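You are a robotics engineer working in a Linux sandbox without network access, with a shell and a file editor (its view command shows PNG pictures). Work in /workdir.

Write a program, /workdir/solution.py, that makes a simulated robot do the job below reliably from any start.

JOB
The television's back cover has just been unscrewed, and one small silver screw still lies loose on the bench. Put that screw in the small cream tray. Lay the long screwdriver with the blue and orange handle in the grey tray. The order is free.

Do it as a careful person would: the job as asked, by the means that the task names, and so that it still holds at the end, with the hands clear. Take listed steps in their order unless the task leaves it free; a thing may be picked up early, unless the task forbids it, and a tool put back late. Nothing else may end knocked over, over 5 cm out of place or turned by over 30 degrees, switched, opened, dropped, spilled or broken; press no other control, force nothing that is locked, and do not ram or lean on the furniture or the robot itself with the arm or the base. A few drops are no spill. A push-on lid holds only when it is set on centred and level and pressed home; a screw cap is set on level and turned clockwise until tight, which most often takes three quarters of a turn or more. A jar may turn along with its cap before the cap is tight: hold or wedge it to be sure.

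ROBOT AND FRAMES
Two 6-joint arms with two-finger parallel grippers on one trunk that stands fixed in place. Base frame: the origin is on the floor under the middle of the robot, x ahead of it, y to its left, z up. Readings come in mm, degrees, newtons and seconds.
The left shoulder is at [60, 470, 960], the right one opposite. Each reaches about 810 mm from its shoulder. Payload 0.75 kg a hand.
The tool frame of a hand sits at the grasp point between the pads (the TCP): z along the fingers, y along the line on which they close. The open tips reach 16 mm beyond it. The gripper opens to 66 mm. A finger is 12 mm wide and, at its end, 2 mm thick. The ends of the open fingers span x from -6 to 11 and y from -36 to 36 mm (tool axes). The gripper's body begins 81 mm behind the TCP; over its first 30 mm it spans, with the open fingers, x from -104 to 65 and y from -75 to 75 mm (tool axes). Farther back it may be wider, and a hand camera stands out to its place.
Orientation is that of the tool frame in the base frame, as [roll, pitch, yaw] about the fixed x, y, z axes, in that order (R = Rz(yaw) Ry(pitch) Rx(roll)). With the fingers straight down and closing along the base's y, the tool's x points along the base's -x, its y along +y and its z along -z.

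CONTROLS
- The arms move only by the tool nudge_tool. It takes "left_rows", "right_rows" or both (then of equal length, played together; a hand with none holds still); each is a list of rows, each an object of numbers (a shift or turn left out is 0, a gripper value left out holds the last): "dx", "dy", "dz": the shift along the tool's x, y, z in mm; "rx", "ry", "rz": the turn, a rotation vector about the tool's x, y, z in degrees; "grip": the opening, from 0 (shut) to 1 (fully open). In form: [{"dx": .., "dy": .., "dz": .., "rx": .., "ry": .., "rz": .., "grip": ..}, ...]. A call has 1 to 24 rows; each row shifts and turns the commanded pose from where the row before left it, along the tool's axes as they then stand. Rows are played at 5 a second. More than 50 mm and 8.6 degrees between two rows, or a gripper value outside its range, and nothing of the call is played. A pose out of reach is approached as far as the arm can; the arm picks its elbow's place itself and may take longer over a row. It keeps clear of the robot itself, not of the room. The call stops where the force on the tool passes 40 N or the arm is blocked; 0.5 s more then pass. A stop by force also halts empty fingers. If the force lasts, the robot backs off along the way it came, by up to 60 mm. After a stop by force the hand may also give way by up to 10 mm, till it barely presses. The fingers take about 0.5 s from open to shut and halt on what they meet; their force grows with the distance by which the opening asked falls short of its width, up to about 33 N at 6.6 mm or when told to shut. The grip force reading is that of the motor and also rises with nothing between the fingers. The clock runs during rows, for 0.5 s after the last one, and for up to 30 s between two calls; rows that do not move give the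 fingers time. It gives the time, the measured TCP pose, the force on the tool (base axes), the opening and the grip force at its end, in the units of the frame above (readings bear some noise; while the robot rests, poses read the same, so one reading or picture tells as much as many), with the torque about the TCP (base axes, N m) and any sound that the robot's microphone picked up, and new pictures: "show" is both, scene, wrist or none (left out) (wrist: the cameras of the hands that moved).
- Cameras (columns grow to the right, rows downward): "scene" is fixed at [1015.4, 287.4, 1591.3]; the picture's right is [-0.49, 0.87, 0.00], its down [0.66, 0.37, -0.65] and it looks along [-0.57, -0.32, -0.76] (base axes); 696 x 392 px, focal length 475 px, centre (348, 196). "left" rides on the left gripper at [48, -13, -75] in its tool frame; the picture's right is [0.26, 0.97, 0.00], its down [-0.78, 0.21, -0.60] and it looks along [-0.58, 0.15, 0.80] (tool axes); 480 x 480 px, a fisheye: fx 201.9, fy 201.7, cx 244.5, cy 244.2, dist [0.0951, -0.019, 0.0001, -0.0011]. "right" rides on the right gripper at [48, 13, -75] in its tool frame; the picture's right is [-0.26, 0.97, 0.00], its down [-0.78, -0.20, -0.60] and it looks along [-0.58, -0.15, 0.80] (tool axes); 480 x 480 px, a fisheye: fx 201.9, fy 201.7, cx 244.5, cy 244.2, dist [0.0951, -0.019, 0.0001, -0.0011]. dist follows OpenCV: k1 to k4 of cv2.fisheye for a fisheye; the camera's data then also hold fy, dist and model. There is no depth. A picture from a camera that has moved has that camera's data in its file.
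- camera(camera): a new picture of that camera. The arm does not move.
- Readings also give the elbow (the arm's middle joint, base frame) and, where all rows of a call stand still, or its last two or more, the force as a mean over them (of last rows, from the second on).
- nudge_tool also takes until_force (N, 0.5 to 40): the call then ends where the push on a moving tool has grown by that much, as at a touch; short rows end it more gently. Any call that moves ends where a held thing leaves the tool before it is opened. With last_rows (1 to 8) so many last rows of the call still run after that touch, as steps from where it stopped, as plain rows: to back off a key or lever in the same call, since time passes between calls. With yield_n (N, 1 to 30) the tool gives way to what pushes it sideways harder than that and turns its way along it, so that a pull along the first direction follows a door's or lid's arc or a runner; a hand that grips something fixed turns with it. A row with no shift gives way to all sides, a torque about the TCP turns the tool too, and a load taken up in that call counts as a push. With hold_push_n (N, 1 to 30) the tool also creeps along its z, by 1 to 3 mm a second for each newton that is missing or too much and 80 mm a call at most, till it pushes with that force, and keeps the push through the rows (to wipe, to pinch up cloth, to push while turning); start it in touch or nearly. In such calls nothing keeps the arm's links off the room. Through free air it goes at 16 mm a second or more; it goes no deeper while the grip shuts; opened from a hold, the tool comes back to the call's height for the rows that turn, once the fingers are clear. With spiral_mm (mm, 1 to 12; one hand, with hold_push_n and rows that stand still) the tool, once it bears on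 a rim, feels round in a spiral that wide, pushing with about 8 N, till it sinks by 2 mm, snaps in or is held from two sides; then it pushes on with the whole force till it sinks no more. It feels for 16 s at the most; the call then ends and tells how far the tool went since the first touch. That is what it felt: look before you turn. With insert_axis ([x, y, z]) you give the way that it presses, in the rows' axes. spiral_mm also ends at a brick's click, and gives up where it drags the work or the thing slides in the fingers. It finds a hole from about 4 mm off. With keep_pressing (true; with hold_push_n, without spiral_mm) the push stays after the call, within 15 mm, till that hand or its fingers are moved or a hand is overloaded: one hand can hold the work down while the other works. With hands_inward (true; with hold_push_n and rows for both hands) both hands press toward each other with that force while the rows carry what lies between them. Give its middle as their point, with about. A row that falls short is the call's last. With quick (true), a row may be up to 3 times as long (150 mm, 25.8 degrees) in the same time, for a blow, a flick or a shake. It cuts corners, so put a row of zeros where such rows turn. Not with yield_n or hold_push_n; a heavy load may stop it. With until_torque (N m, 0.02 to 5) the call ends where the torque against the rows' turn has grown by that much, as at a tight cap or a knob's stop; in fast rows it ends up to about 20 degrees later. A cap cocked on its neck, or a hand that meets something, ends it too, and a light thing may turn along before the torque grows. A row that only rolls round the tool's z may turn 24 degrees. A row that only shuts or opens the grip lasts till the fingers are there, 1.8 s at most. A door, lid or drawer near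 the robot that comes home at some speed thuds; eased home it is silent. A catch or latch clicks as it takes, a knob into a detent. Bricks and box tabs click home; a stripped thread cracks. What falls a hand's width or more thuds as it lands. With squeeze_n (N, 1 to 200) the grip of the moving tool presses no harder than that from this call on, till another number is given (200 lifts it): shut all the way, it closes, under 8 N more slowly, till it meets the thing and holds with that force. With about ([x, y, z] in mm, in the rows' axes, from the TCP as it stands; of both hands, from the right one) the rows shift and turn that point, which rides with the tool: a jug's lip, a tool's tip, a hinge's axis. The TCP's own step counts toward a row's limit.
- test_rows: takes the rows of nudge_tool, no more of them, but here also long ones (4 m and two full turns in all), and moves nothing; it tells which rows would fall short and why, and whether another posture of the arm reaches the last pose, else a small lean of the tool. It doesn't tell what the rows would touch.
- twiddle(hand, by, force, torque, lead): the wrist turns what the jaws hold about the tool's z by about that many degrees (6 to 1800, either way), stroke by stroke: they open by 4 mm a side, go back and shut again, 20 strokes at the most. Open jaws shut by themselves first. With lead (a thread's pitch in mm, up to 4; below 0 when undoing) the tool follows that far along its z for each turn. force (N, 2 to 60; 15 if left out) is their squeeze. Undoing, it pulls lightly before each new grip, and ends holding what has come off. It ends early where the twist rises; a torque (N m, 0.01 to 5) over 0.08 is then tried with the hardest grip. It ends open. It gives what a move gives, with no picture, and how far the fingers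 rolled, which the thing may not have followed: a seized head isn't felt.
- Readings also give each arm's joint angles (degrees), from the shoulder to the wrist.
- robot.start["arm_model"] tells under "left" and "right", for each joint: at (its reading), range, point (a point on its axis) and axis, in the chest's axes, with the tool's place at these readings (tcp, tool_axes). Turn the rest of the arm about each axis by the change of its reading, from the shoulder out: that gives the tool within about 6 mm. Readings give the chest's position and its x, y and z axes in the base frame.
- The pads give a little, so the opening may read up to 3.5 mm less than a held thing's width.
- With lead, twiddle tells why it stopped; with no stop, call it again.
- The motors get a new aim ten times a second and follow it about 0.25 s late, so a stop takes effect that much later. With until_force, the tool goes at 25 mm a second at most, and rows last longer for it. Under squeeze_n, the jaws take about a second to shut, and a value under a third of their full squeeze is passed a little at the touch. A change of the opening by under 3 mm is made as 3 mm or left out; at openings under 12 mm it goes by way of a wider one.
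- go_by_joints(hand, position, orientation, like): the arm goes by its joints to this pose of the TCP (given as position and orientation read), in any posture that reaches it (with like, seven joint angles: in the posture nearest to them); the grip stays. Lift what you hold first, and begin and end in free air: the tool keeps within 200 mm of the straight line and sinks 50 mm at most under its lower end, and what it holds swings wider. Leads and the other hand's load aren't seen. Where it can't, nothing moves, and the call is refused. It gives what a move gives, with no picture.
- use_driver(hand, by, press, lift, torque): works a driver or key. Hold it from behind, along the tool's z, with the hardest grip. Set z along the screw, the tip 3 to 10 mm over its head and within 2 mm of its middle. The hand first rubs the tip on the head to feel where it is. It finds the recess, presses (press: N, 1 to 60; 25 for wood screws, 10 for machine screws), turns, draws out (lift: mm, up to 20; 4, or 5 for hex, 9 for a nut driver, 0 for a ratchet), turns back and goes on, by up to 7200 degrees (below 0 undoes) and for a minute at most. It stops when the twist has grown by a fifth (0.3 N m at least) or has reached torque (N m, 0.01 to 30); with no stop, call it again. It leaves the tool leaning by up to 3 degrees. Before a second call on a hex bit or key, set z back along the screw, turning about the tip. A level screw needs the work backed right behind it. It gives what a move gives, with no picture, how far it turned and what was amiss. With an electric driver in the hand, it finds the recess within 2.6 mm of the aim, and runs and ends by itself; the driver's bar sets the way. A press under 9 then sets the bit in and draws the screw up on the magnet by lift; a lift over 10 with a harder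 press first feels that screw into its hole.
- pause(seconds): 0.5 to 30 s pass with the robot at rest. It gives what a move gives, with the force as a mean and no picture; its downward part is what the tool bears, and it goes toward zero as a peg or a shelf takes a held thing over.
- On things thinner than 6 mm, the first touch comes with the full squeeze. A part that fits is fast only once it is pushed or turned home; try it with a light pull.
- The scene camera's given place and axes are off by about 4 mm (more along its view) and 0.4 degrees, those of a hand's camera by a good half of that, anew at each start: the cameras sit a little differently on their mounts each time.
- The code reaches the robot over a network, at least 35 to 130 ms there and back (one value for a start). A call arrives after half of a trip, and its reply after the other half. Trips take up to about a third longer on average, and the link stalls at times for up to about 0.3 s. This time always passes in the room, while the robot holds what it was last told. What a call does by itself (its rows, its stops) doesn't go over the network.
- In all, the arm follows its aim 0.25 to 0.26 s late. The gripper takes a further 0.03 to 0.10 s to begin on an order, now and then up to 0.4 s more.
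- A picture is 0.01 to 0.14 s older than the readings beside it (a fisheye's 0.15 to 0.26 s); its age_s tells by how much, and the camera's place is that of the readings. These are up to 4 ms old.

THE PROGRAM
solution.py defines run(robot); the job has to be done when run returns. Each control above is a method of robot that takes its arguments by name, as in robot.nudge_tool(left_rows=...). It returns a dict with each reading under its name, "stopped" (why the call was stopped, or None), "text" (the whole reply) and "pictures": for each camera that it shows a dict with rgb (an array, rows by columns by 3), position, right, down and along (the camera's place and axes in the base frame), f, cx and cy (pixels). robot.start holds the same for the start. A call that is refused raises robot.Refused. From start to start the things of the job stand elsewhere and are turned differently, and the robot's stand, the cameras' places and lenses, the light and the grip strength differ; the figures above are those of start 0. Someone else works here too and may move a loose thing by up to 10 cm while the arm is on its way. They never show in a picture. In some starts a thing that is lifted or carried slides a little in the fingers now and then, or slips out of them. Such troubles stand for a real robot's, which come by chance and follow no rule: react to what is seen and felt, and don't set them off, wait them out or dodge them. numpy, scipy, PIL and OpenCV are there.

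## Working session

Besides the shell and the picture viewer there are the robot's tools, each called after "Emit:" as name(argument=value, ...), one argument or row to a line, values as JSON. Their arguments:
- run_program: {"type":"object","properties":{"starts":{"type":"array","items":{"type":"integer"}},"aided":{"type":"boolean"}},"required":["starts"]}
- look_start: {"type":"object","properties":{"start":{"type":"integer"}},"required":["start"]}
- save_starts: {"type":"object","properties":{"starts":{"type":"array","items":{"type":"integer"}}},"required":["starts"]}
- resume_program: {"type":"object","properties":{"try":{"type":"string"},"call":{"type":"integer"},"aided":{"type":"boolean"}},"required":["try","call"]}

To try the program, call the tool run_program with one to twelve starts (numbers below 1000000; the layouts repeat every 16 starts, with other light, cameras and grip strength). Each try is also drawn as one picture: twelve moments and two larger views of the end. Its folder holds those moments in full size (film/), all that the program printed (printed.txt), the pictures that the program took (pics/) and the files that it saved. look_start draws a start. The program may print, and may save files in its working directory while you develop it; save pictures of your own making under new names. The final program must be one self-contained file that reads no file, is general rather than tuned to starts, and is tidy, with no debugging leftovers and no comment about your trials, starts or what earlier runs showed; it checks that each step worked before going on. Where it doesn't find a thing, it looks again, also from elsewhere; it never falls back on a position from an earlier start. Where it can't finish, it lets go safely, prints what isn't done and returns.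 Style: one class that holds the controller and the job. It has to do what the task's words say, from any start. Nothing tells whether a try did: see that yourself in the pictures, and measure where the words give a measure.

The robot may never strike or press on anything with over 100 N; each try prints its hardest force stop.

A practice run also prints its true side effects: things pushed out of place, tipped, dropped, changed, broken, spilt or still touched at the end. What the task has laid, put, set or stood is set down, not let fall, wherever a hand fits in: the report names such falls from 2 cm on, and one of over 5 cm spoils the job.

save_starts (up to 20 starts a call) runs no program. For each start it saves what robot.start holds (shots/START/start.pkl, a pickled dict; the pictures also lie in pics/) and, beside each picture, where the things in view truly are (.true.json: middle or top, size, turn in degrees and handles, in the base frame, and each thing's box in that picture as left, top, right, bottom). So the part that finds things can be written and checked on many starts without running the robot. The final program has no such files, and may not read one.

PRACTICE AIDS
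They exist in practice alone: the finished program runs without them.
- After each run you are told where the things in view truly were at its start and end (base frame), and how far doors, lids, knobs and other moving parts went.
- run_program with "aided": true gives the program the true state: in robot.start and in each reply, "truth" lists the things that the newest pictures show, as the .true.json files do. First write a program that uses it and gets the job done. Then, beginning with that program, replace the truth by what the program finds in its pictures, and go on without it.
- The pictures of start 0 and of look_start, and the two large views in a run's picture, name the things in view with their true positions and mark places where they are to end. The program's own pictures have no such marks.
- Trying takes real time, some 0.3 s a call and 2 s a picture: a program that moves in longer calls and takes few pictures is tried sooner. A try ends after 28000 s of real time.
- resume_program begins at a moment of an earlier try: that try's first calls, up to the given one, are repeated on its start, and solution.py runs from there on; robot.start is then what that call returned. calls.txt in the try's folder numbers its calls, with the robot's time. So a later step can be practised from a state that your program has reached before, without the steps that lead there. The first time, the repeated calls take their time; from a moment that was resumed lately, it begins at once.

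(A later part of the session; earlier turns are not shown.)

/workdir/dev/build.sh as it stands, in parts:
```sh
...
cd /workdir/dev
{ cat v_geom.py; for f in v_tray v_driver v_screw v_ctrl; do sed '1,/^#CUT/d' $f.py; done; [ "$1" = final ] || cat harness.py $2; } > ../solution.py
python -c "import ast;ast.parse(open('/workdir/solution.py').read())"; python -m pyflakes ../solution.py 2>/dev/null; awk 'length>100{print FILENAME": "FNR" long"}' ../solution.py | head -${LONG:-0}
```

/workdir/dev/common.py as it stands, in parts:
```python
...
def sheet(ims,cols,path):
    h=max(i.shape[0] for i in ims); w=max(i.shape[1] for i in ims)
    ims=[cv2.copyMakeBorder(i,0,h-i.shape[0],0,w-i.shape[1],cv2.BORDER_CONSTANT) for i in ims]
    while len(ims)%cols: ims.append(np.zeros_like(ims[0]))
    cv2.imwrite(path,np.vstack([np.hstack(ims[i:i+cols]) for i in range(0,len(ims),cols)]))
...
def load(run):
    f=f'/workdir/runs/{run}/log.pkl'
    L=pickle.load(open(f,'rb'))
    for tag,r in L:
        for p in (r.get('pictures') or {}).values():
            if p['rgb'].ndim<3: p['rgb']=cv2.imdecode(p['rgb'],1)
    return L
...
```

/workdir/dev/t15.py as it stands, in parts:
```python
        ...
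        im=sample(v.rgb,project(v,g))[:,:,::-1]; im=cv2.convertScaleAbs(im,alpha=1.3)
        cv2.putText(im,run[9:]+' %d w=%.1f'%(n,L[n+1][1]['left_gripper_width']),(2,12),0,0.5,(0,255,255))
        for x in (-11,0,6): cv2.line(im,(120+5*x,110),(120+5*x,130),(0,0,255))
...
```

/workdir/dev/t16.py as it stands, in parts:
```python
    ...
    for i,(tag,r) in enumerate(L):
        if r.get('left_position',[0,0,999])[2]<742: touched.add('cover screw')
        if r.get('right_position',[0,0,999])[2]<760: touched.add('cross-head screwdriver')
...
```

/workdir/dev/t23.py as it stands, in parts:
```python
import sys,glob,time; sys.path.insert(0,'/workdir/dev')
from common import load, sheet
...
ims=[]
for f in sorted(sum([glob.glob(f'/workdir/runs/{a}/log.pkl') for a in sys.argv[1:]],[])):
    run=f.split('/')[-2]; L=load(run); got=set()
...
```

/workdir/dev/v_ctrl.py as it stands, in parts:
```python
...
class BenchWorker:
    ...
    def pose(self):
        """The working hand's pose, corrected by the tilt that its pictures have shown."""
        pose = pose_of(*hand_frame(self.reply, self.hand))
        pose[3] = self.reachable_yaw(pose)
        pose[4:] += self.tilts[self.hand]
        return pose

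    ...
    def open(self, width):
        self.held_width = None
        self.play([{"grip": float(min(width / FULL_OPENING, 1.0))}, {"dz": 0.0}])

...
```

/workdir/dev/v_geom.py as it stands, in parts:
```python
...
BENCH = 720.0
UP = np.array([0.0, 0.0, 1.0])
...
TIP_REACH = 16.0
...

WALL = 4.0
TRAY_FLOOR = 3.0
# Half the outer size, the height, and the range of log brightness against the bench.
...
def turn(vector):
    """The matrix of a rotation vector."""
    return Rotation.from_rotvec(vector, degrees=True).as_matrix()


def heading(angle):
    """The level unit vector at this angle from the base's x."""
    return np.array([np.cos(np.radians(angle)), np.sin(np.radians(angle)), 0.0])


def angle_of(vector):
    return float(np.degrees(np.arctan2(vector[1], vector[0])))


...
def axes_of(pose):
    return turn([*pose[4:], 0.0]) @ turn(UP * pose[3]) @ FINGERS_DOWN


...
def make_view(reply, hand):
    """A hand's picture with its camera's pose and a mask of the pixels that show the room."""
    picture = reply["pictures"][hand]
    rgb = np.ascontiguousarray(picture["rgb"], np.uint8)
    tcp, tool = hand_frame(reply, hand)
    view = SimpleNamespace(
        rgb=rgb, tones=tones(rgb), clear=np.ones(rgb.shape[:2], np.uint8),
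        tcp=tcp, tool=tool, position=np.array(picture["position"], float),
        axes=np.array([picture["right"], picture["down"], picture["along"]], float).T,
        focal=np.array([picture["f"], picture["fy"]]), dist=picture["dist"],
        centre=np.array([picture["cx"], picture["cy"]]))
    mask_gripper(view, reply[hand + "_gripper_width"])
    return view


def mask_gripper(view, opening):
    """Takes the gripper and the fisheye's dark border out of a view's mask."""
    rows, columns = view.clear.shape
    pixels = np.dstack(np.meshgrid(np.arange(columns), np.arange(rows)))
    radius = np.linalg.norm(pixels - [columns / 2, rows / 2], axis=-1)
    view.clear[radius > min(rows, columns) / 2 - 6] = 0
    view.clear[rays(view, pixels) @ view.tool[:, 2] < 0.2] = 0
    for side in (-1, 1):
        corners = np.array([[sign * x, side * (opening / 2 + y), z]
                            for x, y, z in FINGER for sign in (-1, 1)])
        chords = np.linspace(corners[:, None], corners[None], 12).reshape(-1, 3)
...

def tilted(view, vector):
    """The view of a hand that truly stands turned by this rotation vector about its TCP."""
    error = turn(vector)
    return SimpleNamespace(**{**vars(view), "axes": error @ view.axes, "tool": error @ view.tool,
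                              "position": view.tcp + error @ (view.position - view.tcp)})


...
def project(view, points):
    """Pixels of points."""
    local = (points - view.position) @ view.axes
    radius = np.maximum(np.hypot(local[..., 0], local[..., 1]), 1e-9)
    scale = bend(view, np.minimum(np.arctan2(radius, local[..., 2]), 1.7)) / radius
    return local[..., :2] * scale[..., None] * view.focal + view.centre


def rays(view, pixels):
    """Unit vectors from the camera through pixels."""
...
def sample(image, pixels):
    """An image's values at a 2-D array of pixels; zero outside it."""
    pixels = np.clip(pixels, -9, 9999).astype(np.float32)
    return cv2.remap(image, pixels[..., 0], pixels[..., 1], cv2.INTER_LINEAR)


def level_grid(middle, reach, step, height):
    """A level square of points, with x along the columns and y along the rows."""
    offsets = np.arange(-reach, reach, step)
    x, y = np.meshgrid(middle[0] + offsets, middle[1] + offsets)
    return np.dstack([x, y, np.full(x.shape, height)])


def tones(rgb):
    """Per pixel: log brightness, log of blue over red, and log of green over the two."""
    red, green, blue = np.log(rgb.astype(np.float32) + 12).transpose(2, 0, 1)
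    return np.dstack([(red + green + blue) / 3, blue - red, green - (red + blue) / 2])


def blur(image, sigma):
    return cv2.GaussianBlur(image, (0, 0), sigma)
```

View /tmp/a.png

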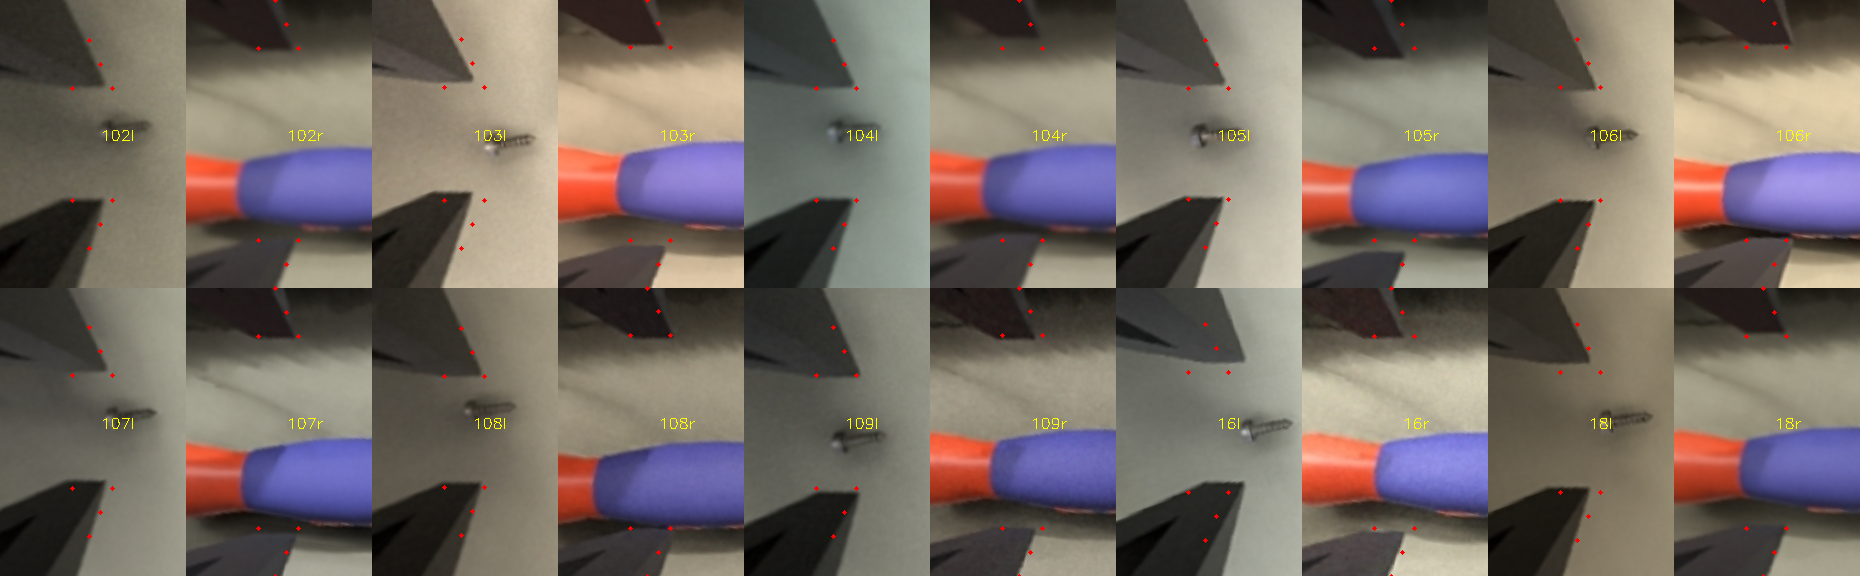

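```bash
cd /workdir/dev && python - <<'E'
import re
s=open('v_geom.py').read()
s=s.replace('''    view = SimpleNamespace(
        rgb=rgb, tones=tones(rgb), clear=np.ones(rgb.shape[:2], np.uint8),
        tcp=tcp, tool=tool, position=np.array(picture["position"], float),
''','''    view = SimpleNamespace(
        rgb=rgb, tones=tones(rgb), opening=reply[hand + "_gripper_width"],
        tcp=tcp, tool=tool, position=np.array(picture["position"], float),
''')
s=s.replace('''    mask_gripper(view, reply[hand + "_gripper_width"])
    return view


def mask_gripper(view, opening):
    """Takes the gripper and the fisheye's dark border out of a view's mask."""
    rows, columns = view.clear.shape
    pixels = np.dstack(np.meshgrid(np.arange(columns), np.arange(rows)))
    radius = np.linalg.norm(pixels - [columns / 2, rows / 2], axis=-1)
    view.clear[radius > min(rows, columns) / 2 - 6] = 0
    view.clear[rays(view, pixels) @ view.tool[:, 2] < 0.2] = 0
    for side in (-1, 1):
        corners = np.array([[sign * x, side * (opening / 2 + y), z]
''','''    mask_gripper(view)
    return view


def mask_gripper(view):
    """Sets a view's mask: all but the gripper and the fisheye's dark border."""
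    rows, columns = view.rgb.shape[:2]
    pixels = np.dstack(np.meshgrid(np.arange(columns), np.arange(rows)))
    radius = np.linalg.norm(pixels - [columns / 2, rows / 2], axis=-1)
    view.clear = np.uint8((radius < min(rows, columns) / 2 - 6)
                          & (rays(view, pixels) @ view.tool[:, 2] > 0.2))
    for side in (-1, 1):
        corners = np.array([[sign * x, side * (view.opening / 2 + y), z]
''')
s=s.replace('''def tilted(view, vector):''','''def centre_on_fingers(view):
    """Shifts a view's camera on its mount till the fingertips show where they are."""
    edge = FINGERTIP_EDGE + [0.0, view.opening / 2, 0.0, 0.0]
    edge = np.vstack([edge, edge * [1, -1, 1, -1]])
    shifts = level_grid([0, 0], 8, 0.4, TIP_REACH).reshape(-1, 1, 3)
    contrast = 0.0
    for side in (-1, 1):
        points = shifts + np.c_[edge[:, :2] + side * edge[:, 2:], np.zeros(len(edge))]
        pixels = project(view, points @ view.tool.T + view.tcp)
        contrast += side * sample(view.tones, pixels)[..., 0].mean(axis=1)
    if contrast.max() > 0.2:
        view.position = view.position - view.tool[:, :2] @ shifts[contrast.argmax(), 0, :2]
        mask_gripper(view)
    return contrast.max(), shifts[contrast.argmax(), 0, :2]


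def tilted(view, vector):''')
s=s.replace('''
WALL = 4.0''','''# Points on a fingertip's outline as the camera sees it, with their outward normals (x, y in tool
# axes, y from the inner face), and the middle of the pads' ends.
FINGERTIP_EDGE = np.array([(x, 0, 0, -1) for x in (2, 4, 6, 8)]
                          + [(10 - 0.46 * y, y, 1, 0) for y in (2, 4, 6, 8, 10)])
PAD_END = np.array([3.5, 0.0, TIP_REACH])

WALL = 4.0''',1)
open('v_geom.py','w').write(s)
E
cat > t22.py <<'E'
import sys,glob,time; sys.path.insert(0,'/workdir/dev')
from common import load, sheet
from v_screw import *
def fit_screw(view, spot):
    step = 0.4
    grid = level_grid(spot, 40, step, BENCH + 3)
    pixels = project(view, grid)
    image = sample(view.tones, pixels)[..., 0]
    detail = np.hypot(np.hypot(*np.gradient(blur(image, 1.0))) / step, D * (image - ndimage.median_filter(image[::2,::2], 15).repeat(2,0).repeat(2,1)))
    detail = detail / (detail + K) * sample(view.clear, pixels)
    window = level_grid([0, 0], 20, step, 0.0)
    best = None
    for yaw in range(0, 360, 6):
        along, across, _ = np.moveaxis(window @ turn(UP * yaw), 2, 0)
        parts = np.hypot(along, across) - 4.0, np.hypot(along - along.clip(-12.5, -6), across) - 2.2
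        gap = np.minimum(*parts)
        score = 1.0
        for part in parts:
            inside, ring = part < 0, (gap > 0.8) & (part < 3.5)
            score = score * cv2.filter2D(detail, -1, inside / inside.sum() - ring / ring.sum()).clip(0)
        score = np.sqrt(score) * (np.linalg.norm(grid - spot, axis=2) < 22)
        if best is None or score.max() > best.score:
            best = SimpleNamespace(position=grid[np.unravel_index(score.argmax(), score.shape)], yaw=yaw, score=score.max())
    return best
K=float(sys.argv[1]); D=float(sys.argv[2])
ims=[]
for f in sorted(sum([glob.glob(f'/workdir/runs/{a}/log.pkl') for a in sys.argv[3:]],[])):
    run=f.split('/')[-2]; L=load(run); out=[]
    for n,(tag,r) in enumerate(L):
        if 'left' not in (r.get('pictures') or {}) or r['left_position'][2]>780 or r['left_gripper_width']<25: continue
        v=make_view(r,'left'); spot=np.r_[v.tcp[:2],BENCH+3]
        c,e=centre_on_fingers(v); s=fit_screw(v,spot)
        out.append('%.2f(%.1f,%.1f)'%(c,*e))
        g=level_grid(spot,22,0.3,BENCH+3); im=np.ascontiguousarray(cv2.convertScaleAbs(sample(v.rgb,project(v,g))[:,:,::-1],alpha=1.2))
        P=lambda p: tuple(((p-g[0,0])[:2]/0.3).round().astype(int).tolist())
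        cv2.circle(im,P(s.position),2,(0,0,255),-1); cv2.circle(im,P(s.position-14*heading(s.yaw)),2,(0,255,0),-1)
        cv2.putText(im,'%s %d %.2f'%(run[9:],v.tcp[2]-736,s.score),(2,12),0,0.45,(0,255,255)); ims.append(im)
    print(run,*out[:9])
sheet(ims,13,'/tmp/a.png')
E
time python t22.py 0.08 0.3 '013_*' '00[578]_*' '012_*'
```

```text
005_start1 0.58(-2.8,0.4)
005_start10 0.59(-1.2,2.8)
005_start11 0.58(-2.4,-2.4)
005_start12 0.45(-0.4,-1.6)
005_start2 0.72(1.2,-2.0)
005_start3 0.60(0.0,-1.2)
005_start4 0.61(2.0,1.2)
005_start5 0.64(0.4,-1.2)
005_start6 0.57(2.8,-1.2)
005_start7 0.69(-1.2,0.4)
005_start8 0.56(-2.8,3.2)
005_start9 0.49(-0.4,2.0)
007_start100 0.71(2.0,-3.2)
007_start101 0.65(0.0,0.4)
008_start102 0.66(-1.6,-0.4)
008_start103 0.74(-2.4,-1.6)
008_start104 0.66(0.0,-0.4)
008_start105 0.74(-0.4,-0.8)
008_start106 0.70(-0.4,0.0)
008_start107 0.63(-0.8,-1.6)
008_start108 0.59(-0.4,-0.8)
008_start109 0.72(1.6,0.8)
008_start110 0.60(2.0,-2.0)
008_start111 0.74(-0.4,-0.4)
008_start112 0.70(-2.0,-0.4)
008_start113 0.69(2.0,0.0)
012_start16 0.72(4.8,-2.8) 0.82(4.0,-3.2) 0.75(4.4,-2.8) 0.47(4.8,-2.8) 0.32(4.0,-2.8) 0.27(5.2,-3.2) 0.88(4.8,-2.8)
012_start17 0.75(0.0,2.4)
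012_start18 0.73(-1.6,-1.6)
012_start19 0.61(-2.0,0.4)
013_start16 0.71(4.8,-2.8) 0.74(4.8,-2.4) 0.57(4.8,-2.8) 0.73(4.8,-2.8) 0.73(4.4,-2.8) 0.62(4.8,-2.4) 0.75(4.8,-2.8) 0.78(4.8,-2.8) 0.60(5.2,-2.8)
013_start18 0.73(-1.6,-1.6) 0.73(-1.6,-2.0) 0.59(-1.6,-2.0) 0.72(-2.0,-1.6) 0.74(-1.6,-1.6) 0.60(-1.2,-1.6) 0.75(-1.6,-2.0) 0.79(-1.6,-2.0) 0.64(-2.0,-2.0)
real	0m37.987s
user	0m37.563s
sys	0m0.547s
```

View /tmp/a.png

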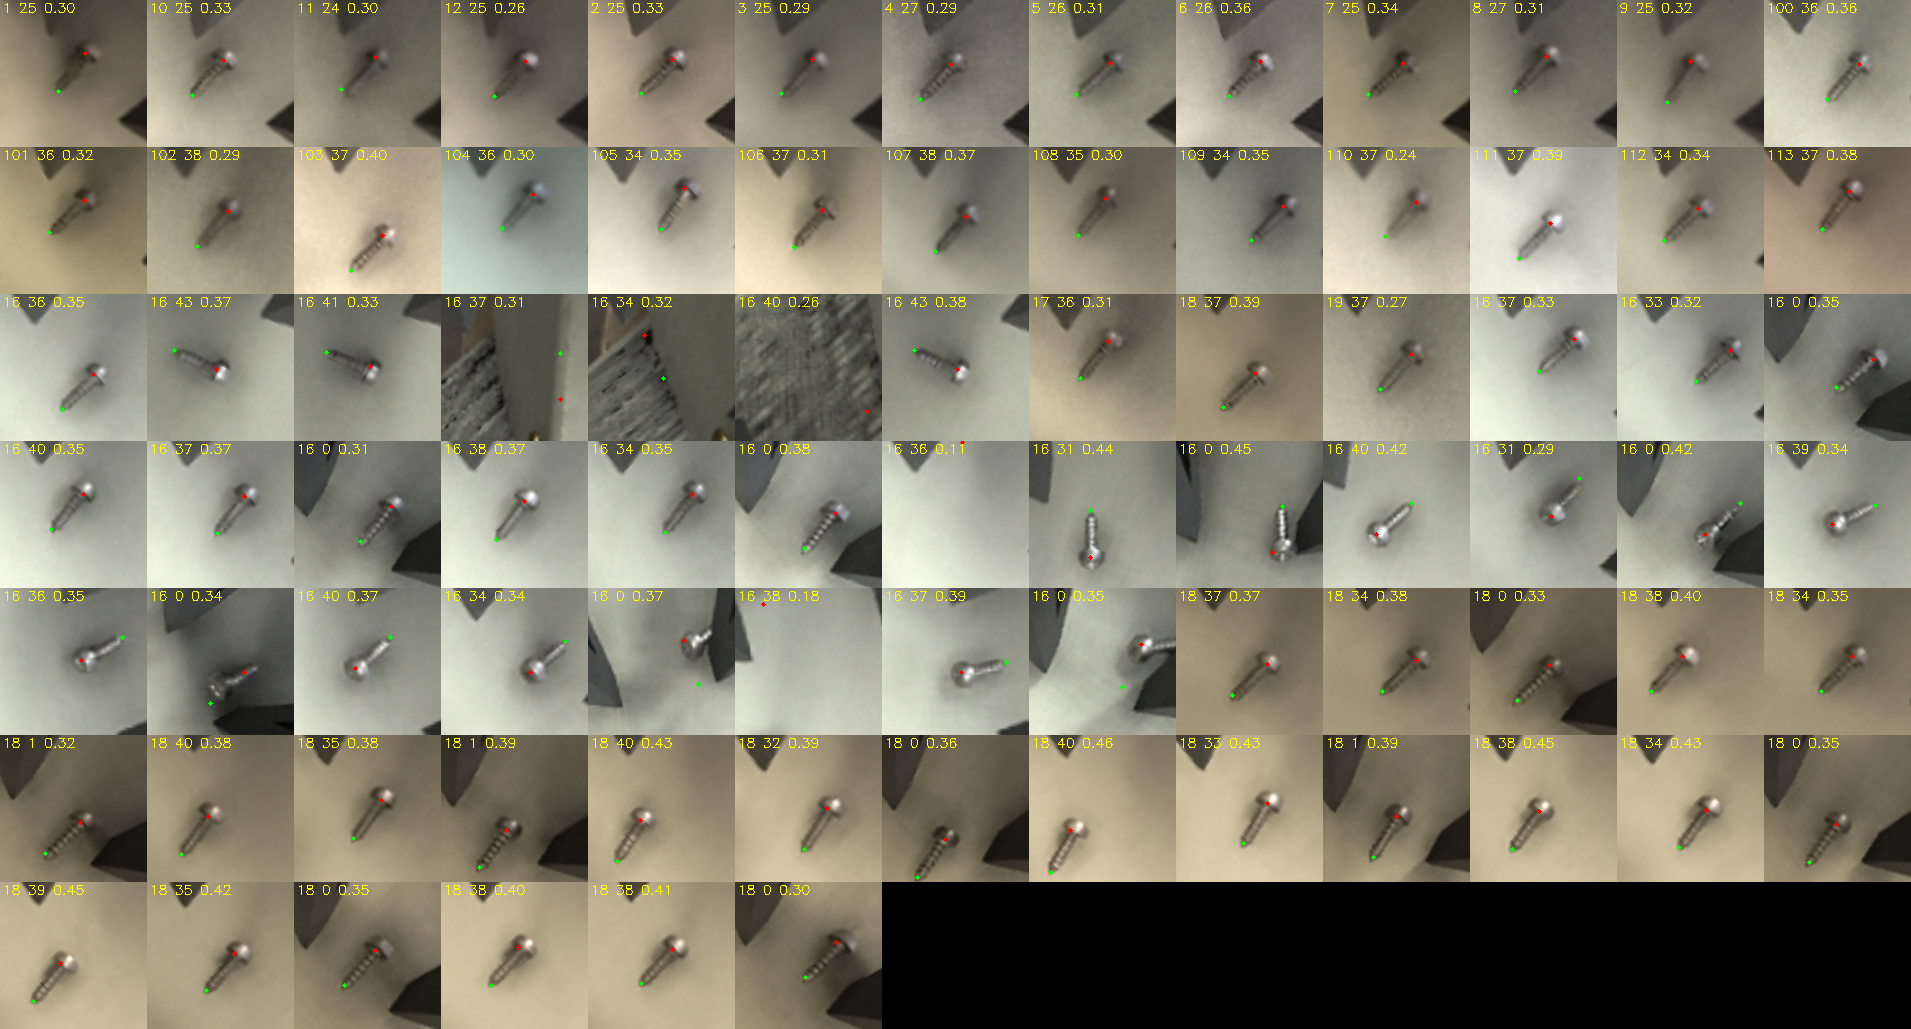

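```bash
cd /workdir/dev && sed -i '/return contrast.max(), shifts/d' v_geom.py && cat >> v_screw.py <<'E'


def fit_screw(view, screw, most_turn):
    """The screw's head, and its yaw from tip to head, from a close view near an earlier guess.

    Head and shaft each have to show more detail than the ground round them."""
    step = 0.4
    grid = level_grid(screw.position, 40, step, BENCH + 3)
    pixels = project(view, grid)
    image = sample(view.tones, pixels)[..., 0]
    ground = ndimage.median_filter(image[::2, ::2], 15).repeat(2, axis=0).repeat(2, axis=1)
    detail = np.linalg.norm([*np.gradient(blur(image, 1.0), step), 0.3 * (image - ground)], axis=0)
    detail = detail / (detail + 0.08) * sample(view.clear, pixels)
    near = np.linalg.norm(grid - screw.position, axis=2) < 20
    fits = []
    for yaw in screw.yaw + np.arange(-most_turn, most_turn, 6):
        along, across, _ = np.moveaxis(level_grid([0, 0], 20, step, 0.0) @ turn(UP * yaw), 2, 0)
        head = np.hypot(along, across) - 4.0
        shaft = np.hypot(along - along.clip(-12.5, -6), across) - 2.2
        score = near
        for gap in (head, shaft):
            inside, ring = gap < 0, (np.minimum(head, shaft) > 0.8) & (gap < 3.5)
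            kernel = inside / inside.sum() - ring / ring.sum()
            score = score * np.sqrt(cv2.filter2D(detail, -1, kernel).clip(0))
        fits.append(SimpleNamespace(position=grid.reshape(-1, 3)[score.argmax()], yaw=yaw,
                                    score=score.max()))
    return max(fits, key=lambda fit: fit.score)


# -------------------------------------------------------------- television

def see_television(view, spot):
    """Points of the television's footprint round a spot: broad, dark ground beyond the spot.

    What is dark on the robot's side of the spot is the floor."""
    grid = level_grid(spot, 190, 3.0, BENCH)
    pixels = project(view, grid)
    brightness, clear = sample(view.tones, pixels)[..., 0], sample(view.clear, pixels) > 0
    bench = np.percentile(view.tones[view.clear > 0][:, 0], 70)
    dark = clear & (brightness < bench - 0.85) & (grid[..., 0] > spot[0] - 20)
    return grid[ndimage.binary_opening(dark, np.ones((12, 12)))]


def overhangs(pose, points):
    """Whether the gripper's body is over any of these points."""
    axes = axes_of(pose)
    offsets = (points - pose[:3] - axes @ BODY_MIDDLE)[:, :2] @ np.linalg.inv(axes[:2, :2]).T
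    return bool(np.all(np.abs(offsets) < BODY_HALF, axis=1).any())
E
python - <<'E'
s=open('v_geom.py').read()
s=s.replace('''PAD_END = np.array([3.5, 0.0, TIP_REACH])
''','''PAD_END = np.array([3.5, 0.0, TIP_REACH])
# The front of the gripper's body in tool axes.
BODY_MIDDLE = np.array([-19.5, 0.0, -81.0])
BODY_HALF = np.array([85.0, 75.0])
''')
open('v_geom.py','w').write(s)
E
cat > t24.py <<'E'
import sys,glob,time; sys.path.insert(0,'/workdir/dev')
from common import load, sheet
from v_screw import *
SH=[(100,-50),(-50,0),(0,50),(0,50),(0,50),(0,0),(0,0),(-100,-50),(0,0),(0,-50),(-50,50),(-50,0),(0,50),(0,50),(0,50),(0,50)]
for f in sorted(sum([glob.glob(f'/workdir/runs/{a}/log.pkl') for a in sys.argv[1:]],[])):
    run=f.split('/')[-2]; L=load(run); sh=np.array(SH[int(run[9:])%16]); out=[]; got=set()
    for n,(tag,r) in enumerate(L):
        for hand in (r.get('pictures') or {}):
            if hand=='scene': continue
            z=r[hand+'_position'][2]
            key='s1' if 'find_screw' in tag and z>880 else 's2' if 'find_screw' in tag else 'd1' if 'find_driver' in tag and z<900 and r[hand+'_position'][1]>-260 else 'd2' if 'pick_driver' in tag else None
            if key is None or key in got: continue
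            got.add(key); v=make_view(r,hand)
            spot=np.r_[sh+((457,413) if key[0]=='s' else (446,-114)),BENCH]
            P=see_television(v,spot)
            if len(P)==0: out.append(key+' none      '); continue
            d=P-spot; k=np.linalg.norm(d,axis=1).argmin()
            out.append('%s %3.0f at %4.0f'%(key,np.linalg.norm(d[k]),angle_of(d[k])))
    print(run.ljust(13),*out,sep='  ')
E
python t24.py '00[578]_*' '012_*'
```

```text
005_start1   
005_start10  
005_start11  
005_start12  
005_start2   
005_start3   
005_start4   
005_start5   
005_start6   
005_start7   
005_start8   
005_start9   
007_start100   s1 173 at  -34  s2 134 at  -68  d1  83 at   27  d2  75 at   18
007_start101   s1 none        s2 131 at  -62  d1  74 at   33  d2  75 at   18
008_start102   s1 none        s2 141 at  -64  d1  70 at   27  d2  74 at    2
008_start103   s1 none        s2 151 at  -64  d1  81 at   28  d2  76 at   13
008_start104   s1 166 at  -24  s2 127 at  -73  d1  78 at   19  d2  77 at    4
008_start105   s1 none        s2 131 at  -76  d1  81 at   28  d2  77 at   15
008_start106   s1 167 at  -37  s2 129 at  -74  d1  81 at   28  d2  76 at   13
008_start107   s1 none        s2 128 at  -76  d1  78 at   29  d2  71 at   16
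008_start108   s1 170 at  -41  s2 118 at  -71  d1  90 at   27  d2  83 at   16
008_start109   s1 149 at  -44  s2 144 at  -65  d1  63 at   21  d2  68 at   -1
008_start110   s1 160 at  -40  s2 131 at  -68  d1  69 at   36  d2  72 at    9
008_start111   s1 none        s2 143 at  -66  d1  82 at   38  d2  75 at   25
008_start112   s1 none        s2 146 at  -46  d1  79 at   26  d2  74 at   23
008_start113   s1 none        s2 129 at  -74  d1  77 at   17  d2  78 at   10
012_start16    s1 none        s2 155 at  -64  d1  81 at   28  d2  76 at   20
012_start17    s1 none        s2 132 at  -75  d1  72 at   26  d2  72 at    9
012_start18    s1 187 at  -36  s2 149 at  -63  d1  73 at   21  d2  71 at    6
012_start19    s1 159 at  -42  s2 140 at  -76  d1  83 at   35  d2  77 at   17
```

```bash
cd /workdir/dev && cat > t25.py <<'E'
import sys,glob,time; sys.path.insert(0,'/workdir/dev')
from common import load, sheet
from v_screw import *
SH=[(100,-50),(-50,0),(0,50),(0,50),(0,50),(0,0),(0,0),(-100,-50),(0,0),(0,-50),(-50,50),(-50,0),(0,50),(0,50),(0,50),(0,50)]
rows={'s2':[],'d1':[]}
for f in sorted(sum([glob.glob(f'/workdir/runs/{a}/log.pkl') for a in sys.argv[1:]],[])):
    run=f.split('/')[-2]; L=load(run); sh=np.array(SH[int(run[9:])%16]); out=[]; got=set()
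    for n,(tag,r) in enumerate(L):
        for hand in (r.get('pictures') or {}):
            if hand=='scene': continue
            z=r[hand+'_position'][2]
            key='s2' if 'find_screw' in tag and z<880 else 'd1' if 'find_driver' in tag and z<900 and r[hand+'_position'][1]>-260 else None
            if key is None or key in got: continue
            got.add(key); v=make_view(r,hand)
            spot=np.r_[sh+((457,413) if key[0]=='s' else (446,-114)),BENCH]
            d=np.arange(30,170,10)+(60 if key=='s2' else 0)
            P=spot+d[:,None]*heading(-59 if key=='s2' else 31)
            b=np.percentile(v.tones[v.clear>0][:,0],70)
            rows[key].append(run[9:].ljust(4)+' b%.2f '%b+' '.join('%4.1f'%x for x in sample(v.tones,project(v,P[None]))[0,:,0]-b))
for k in rows:
    print(k,' '*7,' '.join('%4d'%x for x in np.arange(30,170,10)+(60 if k=='s2' else 0))); print(*rows[k],sep='\n')
E
python t25.py '00[78]_*'
```

```text
s2           90  100  110  120  130  140  150  160  170  180  190  200  210  220
100  b5.22 -0.4 -0.4 -0.4 -0.5 -0.6 -0.8 -1.0 -1.7 -1.7 -1.6 -1.6 -1.5 -1.6 -1.6
101  b5.15 -0.9 -0.6 -0.5 -0.6 -0.8 -1.0 -1.1 -1.9 -1.7 -1.7 -1.7 -1.6 -1.6 -1.6
102  b5.09 -0.5 -0.4 -0.4 -0.5 -0.6 -0.8 -0.9 -1.7 -1.6 -1.6 -1.6 -1.5 -1.5 -1.5
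103  b5.28 -0.5 -0.4 -0.4 -0.4 -0.5 -0.6 -0.8 -1.0 -1.7 -1.6 -1.5 -1.5 -1.5 -1.4
104  b5.20 -0.4 -0.4 -0.5 -0.6 -0.8 -1.0 -1.8 -1.7 -1.6 -1.6 -1.6 -1.6 -1.5 -1.6
105  b5.30 -0.2 -0.2 -0.3 -0.5 -0.6 -1.2 -1.6 -1.5 -1.5 -1.4 -1.4 -1.4 -1.4 -1.4
106  b5.29 -0.5 -0.4 -0.4 -0.5 -0.7 -0.8 -0.9 -1.7 -1.6 -1.6 -1.5 -1.6 -1.6 -1.5
107  b5.19 -0.6 -0.5 -0.5 -0.5 -0.6 -0.8 -1.0 -1.6 -1.6 -1.6 -1.6 -1.6 -1.6 -1.5
108  b5.04 -0.6 -0.6 -0.7 -0.8 -1.0 -1.1 -1.6 -1.7 -1.6 -1.6 -1.6 -1.6 -1.6 -1.6
109  b5.16 -0.3 -0.3 -0.3 -0.4 -0.6 -0.7 -0.9 -1.7 -1.6 -1.5 -1.6 -1.5 -1.5 -1.4
110  b5.30 -0.4 -0.4 -0.5 -0.6 -0.8 -0.9 -1.7 -1.7 -1.6 -1.7 -1.6 -1.6 -1.5 -1.6
111  b5.43 -0.7 -0.5 -0.5 -0.5 -0.6 -0.7 -0.9 -1.1 -1.2 -1.7 -1.6 -1.6 -1.6 -1.5
112  b5.18 -0.6 -0.5 -0.4 -0.4 -0.6 -0.8 -1.0 -1.6 -1.8 -1.7 -1.7 -1.7 -1.6 -1.5
113  b5.07 -0.5 -0.5 -0.5 -0.5 -0.6 -0.8 -0.9 -1.4 -1.8 -1.6 -1.6 -1.5 -1.6 -1.6
d1           30   40   50   60   70   80   90  100  110  120  130  140  150  160
100  b5.04  0.1  0.1  0.1 -0.0 -0.6 -0.8 -1.3 -1.7 -1.5 -1.4 -1.4 -1.3 -1.4 -1.4
101  b5.00  0.1  0.1  0.1 -0.3 -0.7 -1.0 -1.4 -1.9 -1.4 -1.3 -1.3 -1.4 -1.4 -1.4
102  b5.10  0.1  0.1 -0.3 -0.6 -0.9 -1.5 -1.7 -1.3 -1.3 -1.3 -1.3 -1.3 -1.3 -1.4
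103  b5.11  0.1  0.2  0.1 -0.3 -0.6 -0.9 -1.2 -1.5 -1.2 -1.3 -1.3 -1.3 -1.3 -1.4
104  b5.07  0.1  0.1  0.1 -0.3 -0.7 -0.9 -1.3 -1.5 -1.3 -1.2 -1.2 -1.3 -1.3 -1.3
105  b5.07  0.0  0.1  0.1 -0.0 -0.5 -0.8 -1.2 -1.5 -1.4 -1.3 -1.3 -1.3 -1.3 -1.3
106  b5.16  0.0  0.1  0.1 -0.0 -0.5 -0.9 -1.3 -1.7 -1.4 -1.3 -1.3 -1.3 -1.3 -1.3
107  b5.05  0.1  0.1  0.1 -0.4 -0.7 -1.1 -1.5 -1.7 -1.4 -1.3 -1.4 -1.4 -1.4 -1.4
108  b4.86 -0.0  0.1  0.1  0.1 -0.2 -0.6 -0.8 -1.2 -1.6 -1.4 -1.3 -1.3 -1.3 -1.3
109  b5.05  0.2  0.1 -0.4 -0.7 -1.0 -1.4 -1.3 -1.1 -1.2 -1.2 -1.3 -1.3 -1.3 -1.1
110  b5.08  0.1  0.1 -0.0 -0.5 -0.8 -1.4 -1.6 -1.4 -1.2 -1.3 -1.3 -1.4 -1.4 -1.4
111  b5.19  0.1  0.1  0.1 -0.0 -0.5 -0.7 -1.2 -1.4 -1.4 -1.3 -1.3 -1.3 -1.3 -1.3
112  b5.15  0.1  0.1  0.1 -0.1 -0.6 -0.9 -1.2 -1.6 -1.4 -1.3 -1.4 -1.4 -1.3 -1.3
113  b4.87  0.1  0.2  0.1 -0.2 -0.7 -1.0 -1.2 -1.7 -1.3 -1.2 -1.2 -1.2 -1.3 -1.3
```

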